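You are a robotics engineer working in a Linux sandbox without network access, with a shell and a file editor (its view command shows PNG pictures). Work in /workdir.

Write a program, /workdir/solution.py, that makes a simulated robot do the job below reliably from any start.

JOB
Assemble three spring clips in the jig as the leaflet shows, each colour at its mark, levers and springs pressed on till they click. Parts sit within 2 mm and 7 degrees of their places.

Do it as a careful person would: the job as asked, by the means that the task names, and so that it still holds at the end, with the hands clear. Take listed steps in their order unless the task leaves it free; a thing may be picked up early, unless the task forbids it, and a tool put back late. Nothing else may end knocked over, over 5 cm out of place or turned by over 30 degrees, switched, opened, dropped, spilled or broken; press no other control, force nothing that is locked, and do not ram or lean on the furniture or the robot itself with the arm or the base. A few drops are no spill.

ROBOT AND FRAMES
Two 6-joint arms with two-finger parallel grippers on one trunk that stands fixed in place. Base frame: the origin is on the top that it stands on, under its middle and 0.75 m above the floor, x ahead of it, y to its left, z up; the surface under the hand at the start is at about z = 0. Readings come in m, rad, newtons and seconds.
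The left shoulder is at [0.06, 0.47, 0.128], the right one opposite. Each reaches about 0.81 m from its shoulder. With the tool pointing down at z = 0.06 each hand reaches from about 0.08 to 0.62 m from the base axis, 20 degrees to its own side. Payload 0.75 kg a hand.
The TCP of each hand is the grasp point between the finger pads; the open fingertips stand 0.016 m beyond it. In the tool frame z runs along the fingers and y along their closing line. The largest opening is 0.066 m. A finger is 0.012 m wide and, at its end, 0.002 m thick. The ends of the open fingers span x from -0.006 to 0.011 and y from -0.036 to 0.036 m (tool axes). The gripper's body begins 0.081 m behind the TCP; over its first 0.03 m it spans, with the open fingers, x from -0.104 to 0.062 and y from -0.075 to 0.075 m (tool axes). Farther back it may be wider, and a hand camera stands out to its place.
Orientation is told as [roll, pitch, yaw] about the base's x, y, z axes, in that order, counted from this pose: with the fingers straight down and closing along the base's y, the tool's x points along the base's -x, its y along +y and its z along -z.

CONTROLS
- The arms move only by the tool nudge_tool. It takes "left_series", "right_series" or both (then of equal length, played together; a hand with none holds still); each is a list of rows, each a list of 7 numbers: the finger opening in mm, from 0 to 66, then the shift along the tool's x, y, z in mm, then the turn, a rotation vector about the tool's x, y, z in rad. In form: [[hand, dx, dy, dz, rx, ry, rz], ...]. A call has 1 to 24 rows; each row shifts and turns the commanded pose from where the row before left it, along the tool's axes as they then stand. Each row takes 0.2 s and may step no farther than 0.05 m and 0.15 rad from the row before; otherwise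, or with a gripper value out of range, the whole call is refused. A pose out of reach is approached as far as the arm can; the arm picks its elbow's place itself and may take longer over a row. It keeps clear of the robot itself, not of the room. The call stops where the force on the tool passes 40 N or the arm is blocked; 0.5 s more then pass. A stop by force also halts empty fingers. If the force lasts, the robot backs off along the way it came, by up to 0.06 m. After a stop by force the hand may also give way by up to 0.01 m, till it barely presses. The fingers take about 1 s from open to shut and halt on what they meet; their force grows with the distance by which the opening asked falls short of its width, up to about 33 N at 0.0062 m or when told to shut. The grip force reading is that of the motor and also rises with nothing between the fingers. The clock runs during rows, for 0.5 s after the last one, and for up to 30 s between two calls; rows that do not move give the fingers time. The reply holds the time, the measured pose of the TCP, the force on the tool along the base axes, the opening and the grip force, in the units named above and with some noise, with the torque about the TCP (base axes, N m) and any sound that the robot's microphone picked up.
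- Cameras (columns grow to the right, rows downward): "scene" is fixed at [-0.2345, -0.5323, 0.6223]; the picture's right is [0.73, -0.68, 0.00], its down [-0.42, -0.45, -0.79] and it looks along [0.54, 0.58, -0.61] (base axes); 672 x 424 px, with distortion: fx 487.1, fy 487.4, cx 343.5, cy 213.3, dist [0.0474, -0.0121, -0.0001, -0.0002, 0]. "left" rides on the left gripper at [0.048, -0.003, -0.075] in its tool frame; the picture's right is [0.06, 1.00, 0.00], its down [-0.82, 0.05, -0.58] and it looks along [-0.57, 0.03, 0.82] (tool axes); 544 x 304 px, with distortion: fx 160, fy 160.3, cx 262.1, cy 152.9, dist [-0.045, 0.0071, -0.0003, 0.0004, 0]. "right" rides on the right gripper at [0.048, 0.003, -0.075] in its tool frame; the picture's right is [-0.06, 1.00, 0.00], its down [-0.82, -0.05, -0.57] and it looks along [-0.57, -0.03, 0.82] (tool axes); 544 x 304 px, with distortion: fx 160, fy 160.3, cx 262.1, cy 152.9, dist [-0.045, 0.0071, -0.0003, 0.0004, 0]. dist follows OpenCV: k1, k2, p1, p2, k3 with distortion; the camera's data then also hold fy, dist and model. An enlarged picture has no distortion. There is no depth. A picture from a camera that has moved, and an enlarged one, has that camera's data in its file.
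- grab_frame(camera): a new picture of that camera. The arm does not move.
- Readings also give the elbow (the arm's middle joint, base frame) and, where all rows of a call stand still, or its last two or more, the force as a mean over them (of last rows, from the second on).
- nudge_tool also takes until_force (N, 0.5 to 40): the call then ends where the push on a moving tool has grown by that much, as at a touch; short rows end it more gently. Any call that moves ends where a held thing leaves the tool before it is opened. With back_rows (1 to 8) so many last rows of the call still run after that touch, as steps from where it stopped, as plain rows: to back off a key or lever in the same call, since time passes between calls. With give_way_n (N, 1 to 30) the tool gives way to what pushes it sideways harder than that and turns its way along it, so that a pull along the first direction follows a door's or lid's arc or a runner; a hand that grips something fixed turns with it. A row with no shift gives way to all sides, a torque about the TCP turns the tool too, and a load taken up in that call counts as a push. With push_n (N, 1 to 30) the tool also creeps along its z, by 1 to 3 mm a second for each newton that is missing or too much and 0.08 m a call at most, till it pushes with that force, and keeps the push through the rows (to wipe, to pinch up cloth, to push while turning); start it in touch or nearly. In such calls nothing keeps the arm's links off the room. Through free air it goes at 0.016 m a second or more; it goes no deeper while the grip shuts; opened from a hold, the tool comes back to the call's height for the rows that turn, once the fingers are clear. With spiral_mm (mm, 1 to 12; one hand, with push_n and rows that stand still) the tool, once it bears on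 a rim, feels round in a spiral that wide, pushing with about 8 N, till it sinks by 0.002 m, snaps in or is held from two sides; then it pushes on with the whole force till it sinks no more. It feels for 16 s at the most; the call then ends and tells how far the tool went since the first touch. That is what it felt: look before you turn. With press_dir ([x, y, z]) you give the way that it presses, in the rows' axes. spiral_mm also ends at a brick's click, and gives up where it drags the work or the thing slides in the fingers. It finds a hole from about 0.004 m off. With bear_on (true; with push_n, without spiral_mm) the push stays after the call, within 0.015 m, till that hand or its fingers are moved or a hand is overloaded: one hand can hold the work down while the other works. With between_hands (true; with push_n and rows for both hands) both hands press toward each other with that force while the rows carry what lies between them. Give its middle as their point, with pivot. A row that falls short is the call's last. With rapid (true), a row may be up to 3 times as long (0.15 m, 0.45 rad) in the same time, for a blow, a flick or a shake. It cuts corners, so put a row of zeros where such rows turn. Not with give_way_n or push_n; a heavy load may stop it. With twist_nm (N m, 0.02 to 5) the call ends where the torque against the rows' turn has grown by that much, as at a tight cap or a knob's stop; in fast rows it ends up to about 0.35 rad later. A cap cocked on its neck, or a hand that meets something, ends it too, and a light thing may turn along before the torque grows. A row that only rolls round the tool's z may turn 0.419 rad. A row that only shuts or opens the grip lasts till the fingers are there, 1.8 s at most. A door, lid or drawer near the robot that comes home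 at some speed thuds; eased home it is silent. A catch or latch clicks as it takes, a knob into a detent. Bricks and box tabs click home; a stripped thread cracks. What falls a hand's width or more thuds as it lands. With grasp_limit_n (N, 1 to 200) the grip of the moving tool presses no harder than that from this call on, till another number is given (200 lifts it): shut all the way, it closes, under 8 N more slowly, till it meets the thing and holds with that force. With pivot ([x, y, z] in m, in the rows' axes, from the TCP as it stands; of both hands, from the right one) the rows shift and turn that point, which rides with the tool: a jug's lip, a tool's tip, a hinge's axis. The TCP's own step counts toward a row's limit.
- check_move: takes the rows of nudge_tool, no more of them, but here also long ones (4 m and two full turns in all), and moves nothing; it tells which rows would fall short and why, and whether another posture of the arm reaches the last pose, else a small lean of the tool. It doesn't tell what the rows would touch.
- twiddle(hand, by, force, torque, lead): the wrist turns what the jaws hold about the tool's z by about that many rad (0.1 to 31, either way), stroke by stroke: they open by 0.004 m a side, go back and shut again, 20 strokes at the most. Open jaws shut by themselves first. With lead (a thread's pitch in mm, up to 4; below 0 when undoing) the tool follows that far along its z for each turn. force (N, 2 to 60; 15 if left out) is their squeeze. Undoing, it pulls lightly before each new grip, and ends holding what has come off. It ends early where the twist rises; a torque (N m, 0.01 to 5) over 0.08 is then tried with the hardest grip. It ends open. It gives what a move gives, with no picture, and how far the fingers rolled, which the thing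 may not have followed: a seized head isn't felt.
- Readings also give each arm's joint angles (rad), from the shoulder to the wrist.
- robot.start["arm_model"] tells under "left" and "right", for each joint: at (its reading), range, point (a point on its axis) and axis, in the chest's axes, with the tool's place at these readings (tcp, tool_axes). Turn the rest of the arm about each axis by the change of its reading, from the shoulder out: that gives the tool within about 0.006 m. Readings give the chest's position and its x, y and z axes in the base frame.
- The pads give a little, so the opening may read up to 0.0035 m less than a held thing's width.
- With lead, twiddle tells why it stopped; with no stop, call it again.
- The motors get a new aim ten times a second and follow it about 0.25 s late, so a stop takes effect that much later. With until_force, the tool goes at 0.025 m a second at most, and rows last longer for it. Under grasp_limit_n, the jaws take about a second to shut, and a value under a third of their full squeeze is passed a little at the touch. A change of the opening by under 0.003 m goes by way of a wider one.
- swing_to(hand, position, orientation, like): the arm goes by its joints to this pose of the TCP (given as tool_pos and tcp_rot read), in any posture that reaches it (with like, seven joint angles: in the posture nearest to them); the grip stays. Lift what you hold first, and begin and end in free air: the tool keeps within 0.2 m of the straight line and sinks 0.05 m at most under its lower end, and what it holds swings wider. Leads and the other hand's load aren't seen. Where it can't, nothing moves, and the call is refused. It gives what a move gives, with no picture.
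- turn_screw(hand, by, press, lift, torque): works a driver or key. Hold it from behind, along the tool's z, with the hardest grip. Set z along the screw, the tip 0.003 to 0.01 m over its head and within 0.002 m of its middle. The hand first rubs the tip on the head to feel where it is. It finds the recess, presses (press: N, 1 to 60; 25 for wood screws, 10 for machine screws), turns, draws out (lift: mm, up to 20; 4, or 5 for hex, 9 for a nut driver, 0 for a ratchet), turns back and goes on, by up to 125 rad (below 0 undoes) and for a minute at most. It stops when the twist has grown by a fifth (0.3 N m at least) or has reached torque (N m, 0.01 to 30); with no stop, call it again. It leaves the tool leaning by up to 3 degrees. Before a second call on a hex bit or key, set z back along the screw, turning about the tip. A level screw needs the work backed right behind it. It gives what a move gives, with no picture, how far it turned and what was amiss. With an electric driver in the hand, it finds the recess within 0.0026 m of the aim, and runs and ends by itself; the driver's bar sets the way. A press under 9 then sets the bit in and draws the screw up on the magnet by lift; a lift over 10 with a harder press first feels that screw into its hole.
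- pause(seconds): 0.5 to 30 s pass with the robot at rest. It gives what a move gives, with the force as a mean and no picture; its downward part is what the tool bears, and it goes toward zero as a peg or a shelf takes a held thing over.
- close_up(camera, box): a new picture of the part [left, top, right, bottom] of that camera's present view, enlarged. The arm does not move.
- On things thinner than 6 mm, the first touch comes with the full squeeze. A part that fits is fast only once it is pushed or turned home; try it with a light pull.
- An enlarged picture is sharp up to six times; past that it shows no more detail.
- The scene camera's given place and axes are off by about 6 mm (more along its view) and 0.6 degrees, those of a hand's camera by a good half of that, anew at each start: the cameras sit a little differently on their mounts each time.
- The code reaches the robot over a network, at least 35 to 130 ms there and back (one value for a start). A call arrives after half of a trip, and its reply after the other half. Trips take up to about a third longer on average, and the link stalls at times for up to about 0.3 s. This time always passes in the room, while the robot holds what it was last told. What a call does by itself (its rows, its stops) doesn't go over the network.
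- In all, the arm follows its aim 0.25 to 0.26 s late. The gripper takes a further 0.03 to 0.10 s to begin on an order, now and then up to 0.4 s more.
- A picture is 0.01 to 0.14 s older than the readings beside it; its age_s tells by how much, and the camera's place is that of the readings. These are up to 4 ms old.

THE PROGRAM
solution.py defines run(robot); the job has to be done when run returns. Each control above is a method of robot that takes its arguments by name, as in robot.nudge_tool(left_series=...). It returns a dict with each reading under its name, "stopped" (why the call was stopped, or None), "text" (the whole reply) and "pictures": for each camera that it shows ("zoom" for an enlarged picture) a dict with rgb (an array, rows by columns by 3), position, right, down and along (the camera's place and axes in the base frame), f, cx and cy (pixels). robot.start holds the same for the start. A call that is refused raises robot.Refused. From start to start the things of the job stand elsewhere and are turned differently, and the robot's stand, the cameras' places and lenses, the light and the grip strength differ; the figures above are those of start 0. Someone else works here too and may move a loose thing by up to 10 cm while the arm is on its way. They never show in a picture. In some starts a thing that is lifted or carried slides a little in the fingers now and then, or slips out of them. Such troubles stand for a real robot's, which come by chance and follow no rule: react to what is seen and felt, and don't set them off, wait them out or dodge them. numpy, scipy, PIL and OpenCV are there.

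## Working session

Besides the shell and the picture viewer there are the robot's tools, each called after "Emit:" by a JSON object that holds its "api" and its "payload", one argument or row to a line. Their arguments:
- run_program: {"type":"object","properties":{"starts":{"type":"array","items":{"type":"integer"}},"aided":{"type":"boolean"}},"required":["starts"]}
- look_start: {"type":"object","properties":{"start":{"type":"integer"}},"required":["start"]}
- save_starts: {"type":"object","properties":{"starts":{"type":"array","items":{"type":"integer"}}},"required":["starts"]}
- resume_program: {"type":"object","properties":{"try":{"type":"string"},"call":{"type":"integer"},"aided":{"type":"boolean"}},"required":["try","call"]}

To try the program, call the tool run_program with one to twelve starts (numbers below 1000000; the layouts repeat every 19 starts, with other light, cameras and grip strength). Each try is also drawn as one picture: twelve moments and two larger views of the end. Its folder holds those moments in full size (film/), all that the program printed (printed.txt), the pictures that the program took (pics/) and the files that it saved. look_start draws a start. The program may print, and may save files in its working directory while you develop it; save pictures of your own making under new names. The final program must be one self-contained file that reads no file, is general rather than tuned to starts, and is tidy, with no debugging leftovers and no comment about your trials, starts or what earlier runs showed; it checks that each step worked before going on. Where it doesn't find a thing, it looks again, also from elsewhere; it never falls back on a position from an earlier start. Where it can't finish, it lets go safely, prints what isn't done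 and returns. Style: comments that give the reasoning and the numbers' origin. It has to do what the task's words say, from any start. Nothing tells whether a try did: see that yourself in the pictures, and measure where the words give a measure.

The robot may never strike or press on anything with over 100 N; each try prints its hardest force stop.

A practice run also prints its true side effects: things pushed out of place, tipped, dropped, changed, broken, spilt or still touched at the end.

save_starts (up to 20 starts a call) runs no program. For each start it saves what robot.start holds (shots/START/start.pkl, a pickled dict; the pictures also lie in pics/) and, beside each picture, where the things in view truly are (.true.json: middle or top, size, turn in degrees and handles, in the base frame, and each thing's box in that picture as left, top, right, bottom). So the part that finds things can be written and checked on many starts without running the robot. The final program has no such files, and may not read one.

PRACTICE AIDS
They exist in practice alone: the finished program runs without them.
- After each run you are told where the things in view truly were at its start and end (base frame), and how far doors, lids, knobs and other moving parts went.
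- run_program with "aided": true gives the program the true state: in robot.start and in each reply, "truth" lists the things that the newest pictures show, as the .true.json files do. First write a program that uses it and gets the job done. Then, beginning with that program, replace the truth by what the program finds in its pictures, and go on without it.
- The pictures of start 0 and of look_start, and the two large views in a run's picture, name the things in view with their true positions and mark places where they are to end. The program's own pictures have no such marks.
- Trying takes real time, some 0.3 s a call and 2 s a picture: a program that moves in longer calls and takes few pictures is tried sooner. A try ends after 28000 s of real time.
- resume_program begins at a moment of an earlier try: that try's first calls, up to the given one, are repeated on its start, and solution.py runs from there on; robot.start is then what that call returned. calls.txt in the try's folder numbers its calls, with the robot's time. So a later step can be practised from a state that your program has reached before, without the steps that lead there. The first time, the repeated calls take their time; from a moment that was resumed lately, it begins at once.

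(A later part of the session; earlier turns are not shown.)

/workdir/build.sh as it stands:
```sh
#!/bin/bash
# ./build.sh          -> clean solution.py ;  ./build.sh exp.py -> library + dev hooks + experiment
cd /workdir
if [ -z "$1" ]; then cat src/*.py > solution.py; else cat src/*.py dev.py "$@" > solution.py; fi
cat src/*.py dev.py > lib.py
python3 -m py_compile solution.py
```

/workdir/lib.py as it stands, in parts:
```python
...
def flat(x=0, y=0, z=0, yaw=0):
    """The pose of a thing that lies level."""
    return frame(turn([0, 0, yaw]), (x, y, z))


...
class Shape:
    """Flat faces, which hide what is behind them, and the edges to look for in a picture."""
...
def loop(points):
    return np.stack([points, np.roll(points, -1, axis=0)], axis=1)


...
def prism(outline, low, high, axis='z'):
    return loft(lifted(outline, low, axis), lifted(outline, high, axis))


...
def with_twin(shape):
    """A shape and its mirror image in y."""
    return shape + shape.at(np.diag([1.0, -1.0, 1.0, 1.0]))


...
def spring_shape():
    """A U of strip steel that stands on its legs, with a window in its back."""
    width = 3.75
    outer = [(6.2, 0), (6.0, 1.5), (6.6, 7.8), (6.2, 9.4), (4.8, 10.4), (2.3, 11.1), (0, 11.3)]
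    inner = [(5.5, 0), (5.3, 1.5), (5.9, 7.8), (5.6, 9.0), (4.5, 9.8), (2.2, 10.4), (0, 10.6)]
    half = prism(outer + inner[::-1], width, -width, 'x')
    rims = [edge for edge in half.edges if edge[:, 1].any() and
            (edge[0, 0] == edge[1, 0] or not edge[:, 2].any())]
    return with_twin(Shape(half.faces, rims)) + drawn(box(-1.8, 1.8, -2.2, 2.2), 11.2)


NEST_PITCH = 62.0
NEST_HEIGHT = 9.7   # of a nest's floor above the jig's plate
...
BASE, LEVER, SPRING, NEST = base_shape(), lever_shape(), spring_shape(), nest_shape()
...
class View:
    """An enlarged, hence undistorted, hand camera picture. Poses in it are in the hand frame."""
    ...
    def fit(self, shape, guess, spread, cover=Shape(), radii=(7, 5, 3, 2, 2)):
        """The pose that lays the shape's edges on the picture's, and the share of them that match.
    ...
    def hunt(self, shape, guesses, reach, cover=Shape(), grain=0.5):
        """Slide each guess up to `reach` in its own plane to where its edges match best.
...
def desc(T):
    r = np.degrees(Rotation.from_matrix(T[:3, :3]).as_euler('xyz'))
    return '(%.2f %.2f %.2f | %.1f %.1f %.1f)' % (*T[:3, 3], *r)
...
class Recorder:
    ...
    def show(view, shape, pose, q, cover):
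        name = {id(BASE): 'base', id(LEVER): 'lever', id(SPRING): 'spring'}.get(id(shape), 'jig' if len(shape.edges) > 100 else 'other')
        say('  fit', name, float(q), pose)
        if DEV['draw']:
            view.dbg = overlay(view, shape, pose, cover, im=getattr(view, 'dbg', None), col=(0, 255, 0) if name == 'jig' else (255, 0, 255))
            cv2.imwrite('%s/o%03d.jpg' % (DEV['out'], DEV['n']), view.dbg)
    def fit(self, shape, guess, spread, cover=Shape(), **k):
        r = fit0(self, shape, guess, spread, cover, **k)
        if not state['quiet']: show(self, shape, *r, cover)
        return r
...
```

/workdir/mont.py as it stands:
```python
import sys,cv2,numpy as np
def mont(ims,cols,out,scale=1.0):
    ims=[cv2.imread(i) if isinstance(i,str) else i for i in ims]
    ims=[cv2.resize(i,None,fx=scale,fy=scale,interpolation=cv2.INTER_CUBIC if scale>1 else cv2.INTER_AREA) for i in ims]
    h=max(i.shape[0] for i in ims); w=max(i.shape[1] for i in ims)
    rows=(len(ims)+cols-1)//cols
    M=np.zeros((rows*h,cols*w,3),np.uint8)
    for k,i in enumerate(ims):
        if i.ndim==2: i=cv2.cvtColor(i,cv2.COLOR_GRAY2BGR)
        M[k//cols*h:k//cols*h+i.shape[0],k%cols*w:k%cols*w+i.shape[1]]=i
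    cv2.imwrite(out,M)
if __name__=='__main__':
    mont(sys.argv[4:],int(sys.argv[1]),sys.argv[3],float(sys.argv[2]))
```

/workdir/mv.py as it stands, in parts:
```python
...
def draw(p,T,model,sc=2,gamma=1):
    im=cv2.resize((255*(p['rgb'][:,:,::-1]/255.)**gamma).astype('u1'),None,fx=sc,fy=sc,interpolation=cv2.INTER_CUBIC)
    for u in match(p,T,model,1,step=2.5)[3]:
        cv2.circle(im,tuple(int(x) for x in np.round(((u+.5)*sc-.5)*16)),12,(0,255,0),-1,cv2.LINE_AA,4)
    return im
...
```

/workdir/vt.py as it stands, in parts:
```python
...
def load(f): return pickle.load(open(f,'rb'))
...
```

View /workdir/v/m.png

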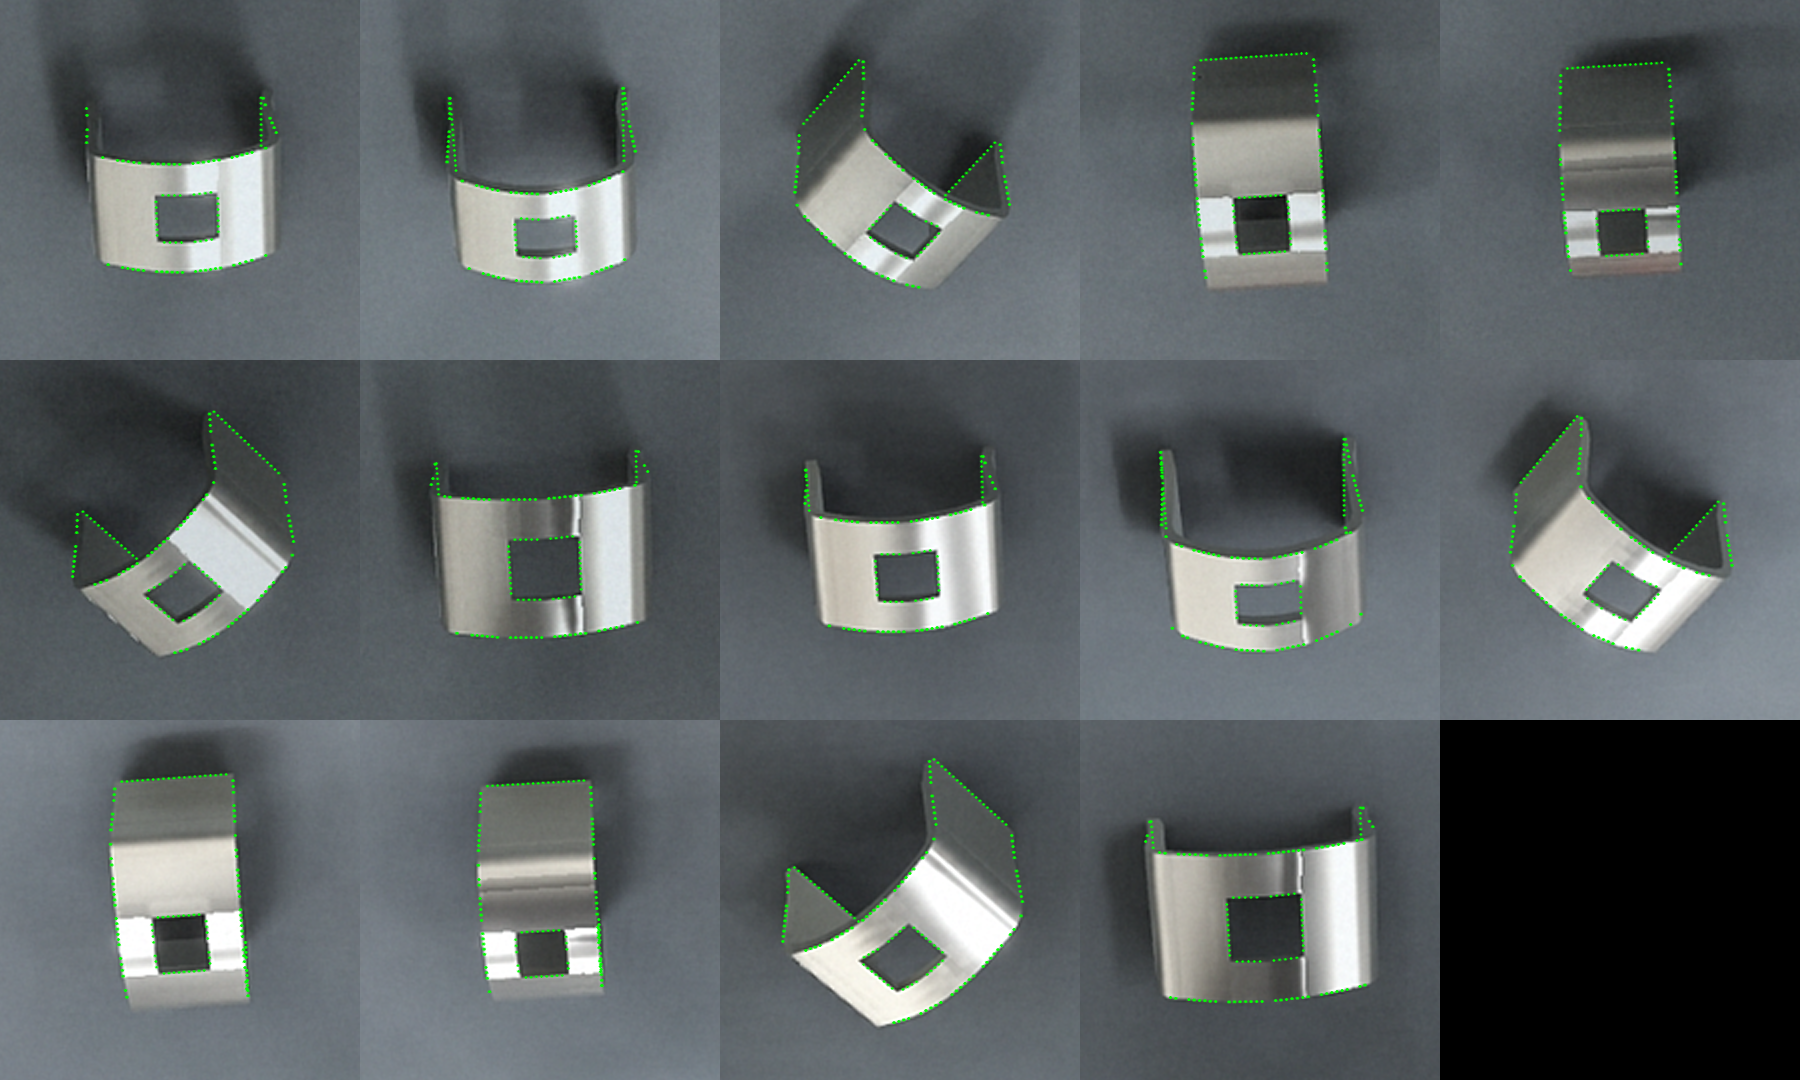

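```bash
cd /workdir && cat > t_spr.py <<'EOF'
import lib, pickle, cv2, numpy as np, mv
from lib import inv,flat,put,View,SPRING,desc
from mont import mont
par=dict(w=3.75,H=11.3,y0=5.9,i0=5.4,y1=6.1,i1=5.3,z1=1.5,y2=6.2,i2=5.5,z2=8.3,y3=5.7,z3=9.3,y4=4.65,z4=9.95,y5=2.5,z5=10.9,t=0.7,wx=1.65,wy=1.96)
def build(q):
    g=type('o',(),q)
    h=np.array([(g.y0,0),(g.y1,g.z1),(g.y2,g.z2),(g.y3,g.z3),(g.y4,g.z4),(g.y5,g.z5),(0,g.H)]); o=np.vstack([h,h[-2::-1]*[-1,1]])
    h=np.array([(g.i0,0),(g.i1,g.z1),(g.i2,g.z2-.2),(g.y3-.7*g.t,g.z3-.7*g.t),(g.y4-.4*g.t,g.z4-.9*g.t),(g.y5-.25*g.t,g.z5-g.t),(0,g.H-g.t)]); i=np.vstack([h,h[-2::-1]*[-1,1]])
    f,e=mv.prism([np.vstack([o,i[::-1]])],-g.w,g.w,'x',use='tb')
    zw=g.z5+(g.H-g.z5)*(1-g.wy/g.y5)+.02
    for s in(-1,1):
        e.append((np.array([-g.w,s*g.y0,0]),np.array([g.w,s*g.y0,0])))
        e.append((np.array([-g.wx,s*g.wy,zw]),np.array([g.wx,s*g.wy,zw])))
        e.append((np.array([s*g.wx,-g.wy,zw]),np.array([s*g.wx,0,g.H+.02])));e.append((np.array([s*g.wx,g.wy,zw]),np.array([s*g.wx,0,g.H+.02])))
    return f,e
views=[];Ts=[];Hp=[]
for run in('021_start5','021_start18'):
    for o in pickle.load(open(f'runs/{run}/views.pkl','rb')):
        v=View(o['p'],o['mount']); g=inv(o['pose'])@o['spring']
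        gs=v.hunt(SPRING,[g@flat(z=z) for z in(0,-3,3,-6,6)],10)
        T,q=max((v.fit(SPRING,x,(3,3,4,.03,.03,.1)) for x in gs[:3]),key=lambda r:r[1])
        views.append(o['p']); Ts.append(inv(o['mount'])@T); Hp.append(o['pose']@o['mount'])
def extra(TT):
    r=[]
    for s in(slice(0,7),slice(7,14)):
        W=np.array([H@T for H,T in zip(Hp[s],TT[s])]); r+=[(W[:,:3,3]-W[:,:3,3].mean(0)).ravel()*1.0,(W[:,:2,2]-W[:,:2,2].mean(0)).ravel()*60]
    return np.concatenate(r)
par,Ts=mv.fit(build,par,['w','H','y3','z3','y4','z4','z5','wx','wy'],views,Ts,(5,4,3),prior=1.0,extra=extra)
par,Ts=mv.fit(build,par,[k for k in par if k not in('t',)],views,Ts,(2.5,2,2,1.5,1.5),prior=1.0,extra=extra)
mv.show(par)
for H,T in zip(Hp,Ts): print(desc(H@T))
ims=[]
for k,(p,T) in enumerate(zip(views,Ts)):
  if k in(0,1,2,7,8,12):
    im=mv.draw(p,T,build(par),sc=3); u=(mv.pr(p,T,np.array([[0,0,6.]]))[0]*3).astype(int); u=np.clip(u,230,np.array(im.shape[1::-1])-230)
    ims.append(im[u[1]-230:u[1]+230,u[0]-230:u[0]+230])
mont(ims,3,'v/m.png')
EOF
python3 t_spr.py
```

```text
med res [0.21, 0.55, 0.12, 0.17, 0.16, 0.12, 0.23, 0.21, 0.22, 0.12, 0.18, 0.21, 0.12, 0.22]
med res [0.16, 0.14, 0.09, 0.16, 0.15, 0.1, 0.2, 0.16, 0.13, 0.1, 0.16, 0.18, 0.1, 0.17]
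w=3.70, H=10.58, y0=6.04, i0=5.39, y1=5.82, i1=5.11, z1=2.36, y2=6.04, i2=5.36, z2=7.67, y3=5.39, z3=8.72, y4=3.47, z4=9.74, y5=1.95, z5=10.28, t=0.70, wx=1.62, wy=1.92
(301.82 -178.98 5.38 | -0.6 -0.3 91.4)
(303.13 -180.89 5.28 | -0.5 -0.5 91.4)
(302.93 -180.06 5.19 | -0.1 -0.4 91.5)
(302.09 -180.63 5.20 | -0.1 -0.4 91.3)
(303.06 -178.76 5.00 | 0.3 -0.3 91.5)
(302.14 -180.31 5.13 | -0.2 -0.4 91.4)
(300.23 -177.83 5.03 | -0.2 -0.4 91.4)
(368.27 -91.36 5.26 | -0.7 -0.6 80.9)
(368.50 -93.60 4.46 | -0.6 -0.4 80.9)
(368.10 -93.60 5.13 | -0.2 -0.3 81.3)
(367.01 -93.75 4.99 | -0.1 -0.8 80.6)
(368.20 -93.58 4.23 | -0.3 -0.8 80.2)
(368.84 -92.71 4.45 | -0.4 -0.3 81.2)
(368.12 -89.97 4.75 | -0.5 -0.3 81.2)
```

View /workdir/v/m.png

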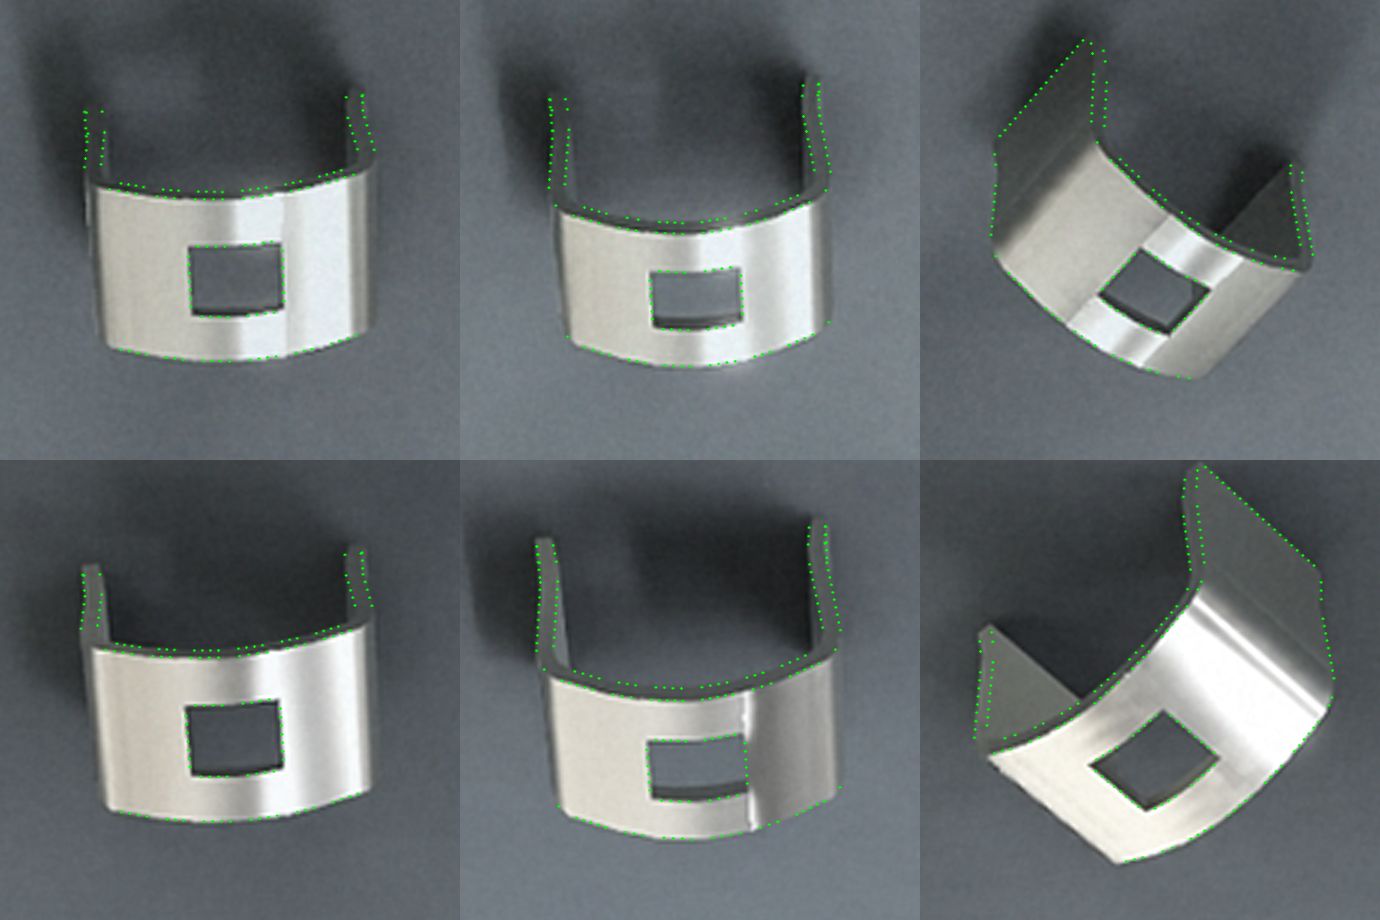

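```bash
cd /workdir && python3 - <<'EOF'
s=open('src/20_shapes.py').read()
a=s.index("    width = 3.75"); b=s.index("NEST_PITCH =")
s=s[:a]+'''    width = 3.87
    outer = [(6.31, 0), (6.08, 2.47), (6.31, 8.02), (5.63, 9.11), (3.63, 10.18), (2.04, 10.74), (0, 11.06)]
    inner = [(5.63, 0), (5.34, 2.47), (5.6, 7.8), (5.12, 8.6), (3.33, 9.52), (1.86, 10.01), (0, 10.33)]
    half = prism(outer + inner[::-1], width, -width, 'x')
    rims = [edge for edge in half.edges if edge[:, 1].any() and
            (edge[0, 0] == edge[1, 0] or not edge[:, 2].any())]
    window = np.array([(-1.69, 0, 11.1), (-1.69, 2.0, 10.78), (1.69, 2.0, 10.78), (1.69, 0, 11.1)])
    return with_twin(Shape(half.faces, np.r_[rims, loop(window)[:3]]))


'''+s[b:]
open('src/20_shapes.py','w').write(s)
EOF
./build.sh; cat > t_lay.py <<'EOF'
from lib import *
import json,glob
st=pickle.load(open('shots/0/start.pkl','rb'))
print({k:np.round(np.degrees(v),0).tolist() for k,v in st['arm_model']['left'].items() if k=='range'})
for n in range(19):
    T={}
    for f in glob.glob(f'shots/{n}/**/*.true.json',recursive=True):
        j=json.load(open(f)); j=j if isinstance(j,list) else j.get('things',j)
        for t in j: T[(t['name'],tuple(t.get('centre',t.get('top'))))]=t
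    L=[t for t in T.values() if t['name']=='leaflet']
    if n==0: print(L)
    l=L[0] if L else None
    print(n,'leaf',l and (np.round(np.array(l['centre'][:2])*1e3),l['yaw'],l['size'],l.get('tilt')),'spr',[(int(t['centre'][0]*1e3),int(t['centre'][1]*1e3),int(t['yaw'])) for t in T.values() if 'spring' in t['name']],'brd',[(int(t['centre'][0]*1e3),int(t['centre'][1]*1e3),int(t['yaw'])) for t in T.values() if 'board' in t['name']])
print([(t['name'],t['size']) for t in T.values() if 'board' in t['name']])
EOF
python3 t_lay.py
```

```text
{'range': [[-175.0, 175.0], [-104.0, 70.0], [0.0, 0.0], [2.0, 178.0], [-175.0, 175.0], [-105.0, 126.0], [-175.0, 175.0]]}
[{'name': 'leaflet', 'centre': [0.537, -0.09, 0.133], 'size': [0.42, 0.193, 0.265], 'yaw': -89.0, 'tilt': 0, 'foot_top_z': [0.0, 0.265], 'box': [-25, 96, 215, 317]}]
0 leaf (array([537., -90.]), -89.0, [0.42, 0.193, 0.265], 0) spr [(357, 114, -57), (386, -213, -97), (208, -186, -153)] brd [(230, 237, -121), (136, -247, -96)]
1 leaf (array([593.,  27.]), -90.0, [0.42, 0.193, 0.265], 0) spr [(355, 44, 27), (401, -92, -46), (385, -288, 24)] brd [(214, 202, -76), (265, -269, -55)]
2 leaf (array([580., -36.]), -90.0, [0.42, 0.193, 0.265], 0) spr [(403, 189, -98), (437, -91, -18)] brd [(344, -303, -75), (210, 190, -122)]
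3 leaf None spr [(435, 250, 122), (409, -93, -81), (356, -24, -167)] brd [(317, 270, -98)]
4 leaf (array([ 588., -133.]), -97.0, [0.42, 0.193, 0.265], 0) spr [(389, 36, -113), (389, -262, -2), (327, -193, 177)] brd [(207, 174, -125), (279, -308, -97)]
5 leaf (array([544., -14.]), -80.0, [0.42, 0.193, 0.265], 0) spr [(348, 43, -169), (347, -149, -64), (300, -177, -85)] brd [(300, 225, -119), (146, -194, -110)]
6 leaf (array([539.,  20.]), -93.0, [0.42, 0.193, 0.265], 0) spr [(353, -47, 6), (356, -95, -36), (490, -243, 24)] brd [(338, 176, -86), (234, -272, -120)]
7 leaf (array([581., -51.]), -86.0, [0.42, 0.193, 0.265], 0) spr [(389, 18, -65), (364, -116, 1), (446, -54, -65)] brd [(351, -230, -92), (159, 232, -113)]
8 leaf (array([509.,  47.]), -101.0, [0.42, 0.193, 0.265], 0) spr [(316, 167, 175), (434, -205, 104), (445, -338, 55)] brd [(314, -297, -62), (196, 202, -99)]
9 leaf (array([543.,  75.]), -88.0, [0.42, 0.193, 0.265], 0) spr [(407, 136, -75), (378, -247, 6), (329, -234, -31)] brd [(283, 177, -79), (212, -284, -61)]
10 leaf (array([596.,   8.]), -81.0, [0.42, 0.193, 0.265], 0) spr [(401, 66, 130), (213, -167, 38), (387, -204, 149)] brd [(289, 181, -123), (168, -298, -101)]
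11 leaf (array([521.,   4.]), -73.0, [0.42, 0.193, 0.265], 0) spr [(264, 140, 74), (327, -61, 136), (170, -195, -151)] brd [(169, 175, -115), (209, -319, -59)]
12 leaf (array([561., -81.]), -91.0, [0.42, 0.193, 0.265], 0) spr [(364, 164, -94), (409, -224, 54), (374, -287, -117)] brd [(201, 181, -115), (158, -297, -123)]
13 leaf (array([602.,  62.]), -87.0, [0.42, 0.193, 0.265], 0) spr [(373, 7, -98), (435, 3, 33), (394, -245, 178)] brd [(302, -202, -64), (357, 250, -105)]
14 leaf (array([592., -76.]), -83.0, [0.42, 0.193, 0.265], 0) spr [(344, -127, 141)] brd [(150, -139, -83), (232, 214, -76)]
15 leaf (array([575., -83.]), -90.0, [0.42, 0.193, 0.265], 0) spr [(370, -46, -17), (407, -102, -142), (305, -193, -143)] brd [(154, 136, -68), (326, -305, -61)]
16 leaf (array([ 572., -139.]), -93.0, [0.42, 0.193, 0.265], 0) spr [(361, -16, -21), (292, -188, 30), (279, -273, -157)] brd [(204, 212, -85), (179, -306, -88)]
17 leaf (array([ 540., -150.]), -90.0, [0.42, 0.193, 0.265], 0) spr [(377, 186, 147), (290, -184, 81), (365, -224, -92)] brd [(284, 210, -111), (244, -299, -52)]
18 leaf (array([530., -71.]), -93.0, [0.42, 0.193, 0.265], 0) spr [(185, 315, 73), (386, -49, 135), (367, -99, -98)] brd [(329, 150, -82), (179, -270, -101)]
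[('ribbed parts board', [0.148, 0.082, 0.015]), ('ribbed parts board', [0.148, 0.082, 0.015])]
```

View /workdir/runs/021_start18/film.png

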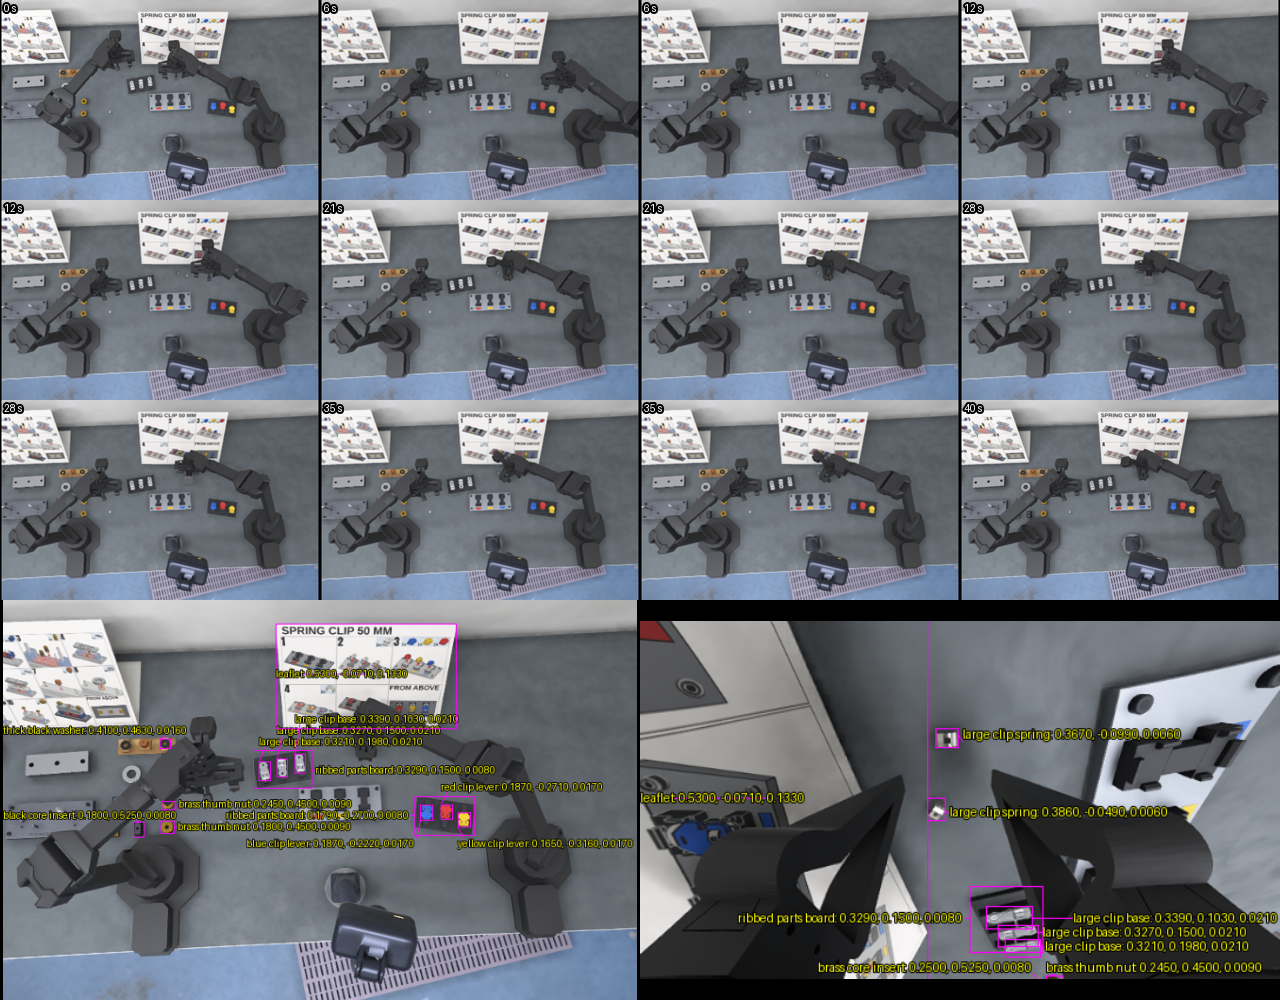

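```bash
cd /workdir && python3 - <<'EOF'
import pickle,glob
seen=set()
for f in sorted(glob.glob('runs/01*/log.pkl')):
    for n,kw,r in pickle.load(open(f,'rb')):
        if not r: continue
        ks=tuple(k for k in r if not k.startswith(('left','right','chest')))
        if (n,ks) not in seen: seen.add((n,ks)); print(f,n,ks,{k:r[k] for k in ks if k not in('text','pictures','arm_model','truth')})
        if r.get('stopped'): print(f,r['stopped'])
        if 'heard' in r.get('text',''): print(f,[l for l in r['text'].split('\n') if 'heard' in l])
EOF
```

```text
runs/011_start10/log.pkl start ('stopped', 'text', 't', 'pictures', 'arm_model') {'stopped': None, 't': 0.0}
runs/011_start10/log.pkl nudge_tool ('stopped', 'text', 't', 'pictures') {'stopped': None, 't': 2.0}
runs/011_start10/log.pkl close_up ('stopped', 'text', '3.95 times; it has an f, cx and cy of its own', 'pictures') {'stopped': None, '3.95 times; it has an f, cx and cy of its own': ''}
runs/011_start10/log.pkl close_up ('stopped', 'text', '1.88 times; it has an f, cx and cy of its own', 'pictures') {'stopped': None, '1.88 times; it has an f, cx and cy of its own': ''}
runs/012_start18/log.pkl close_up ('stopped', 'text', '3.39 times; it has an f, cx and cy of its own', 'pictures') {'stopped': None, '3.39 times; it has an f, cx and cy of its own': ''}
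runs/012_start18/log.pkl close_up ('stopped', 'text', '3.93 times; it has an f, cx and cy of its own', 'pictures') {'stopped': None, '3.93 times; it has an f, cx and cy of its own': ''}
runs/012_start18/log.pkl close_up ('stopped', 'text', '2.94 times; it has an f, cx and cy of its own', 'pictures') {'stopped': None, '2.94 times; it has an f, cx and cy of its own': ''}
runs/012_start18/log.pkl close_up ('stopped', 'text', '2.92 times; it has an f, cx and cy of its own', 'pictures') {'stopped': None, '2.92 times; it has an f, cx and cy of its own': ''}
runs/012_start18/log.pkl close_up ('stopped', 'text', '2.93 times; it has an f, cx and cy of its own', 'pictures') {'stopped': None, '2.93 times; it has an f, cx and cy of its own': ''}
runs/013_start18/log.pkl close_up ('stopped', 'text', '3.41 times; it has an f, cx and cy of its own', 'pictures') {'stopped': None, '3.41 times; it has an f, cx and cy of its own': ''}
runs/013_start18/log.pkl close_up ('stopped', 'text', '3.94 times; it has an f, cx and cy of its own', 'pictures') {'stopped': None, '3.94 times; it has an f, cx and cy of its own': ''}
runs/013_start5/log.pkl nudge_tool ('stopped', 'text', 't', 'heard', 'pictures') {'stopped': None, 't': 295.9, 'heard': 'snap'}
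runs/013_start5/log.pkl ['heard: snap']
runs/014_start5/log.pkl start ('stopped', 'text', 't', '2.94 times; it has an f, cx and cy of its own', 'pictures', 'arm_model') {'stopped': None, 't': 269.9, '2.94 times; it has an f, cx and cy of its own': ''}
runs/014_start5/log.pkl nudge_tool ('stopped', 'text', 't', 'the right tool went since the first touch', 'stopped in row 3 (right hand)', 'pictures') {'stopped': 'stopped in row 3 (right hand): it sank and bears again, or is held from two sides; the commanded pose is now the measured one', 't': 293.4, 'the right tool went since the first touch': [-0.0001, 0.0059, -0.0054], 'stopped in row 3 (right hand)': 'it sank and bears again, or is held from two sides; the commanded pose is now the measured one'}
runs/014_start5/log.pkl stopped in row 3 (right hand): it sank and bears again, or is held from two sides; the commanded pose is now the measured one
runs/014_start5/log.pkl swing_to ('stopped', 'text', 't', 'pictures') {'stopped': None, 't': 303.0}
runs/015_start18/log.pkl pause ('stopped', 'text', 't', 'pictures') {'stopped': None, 't': 19.2}
```

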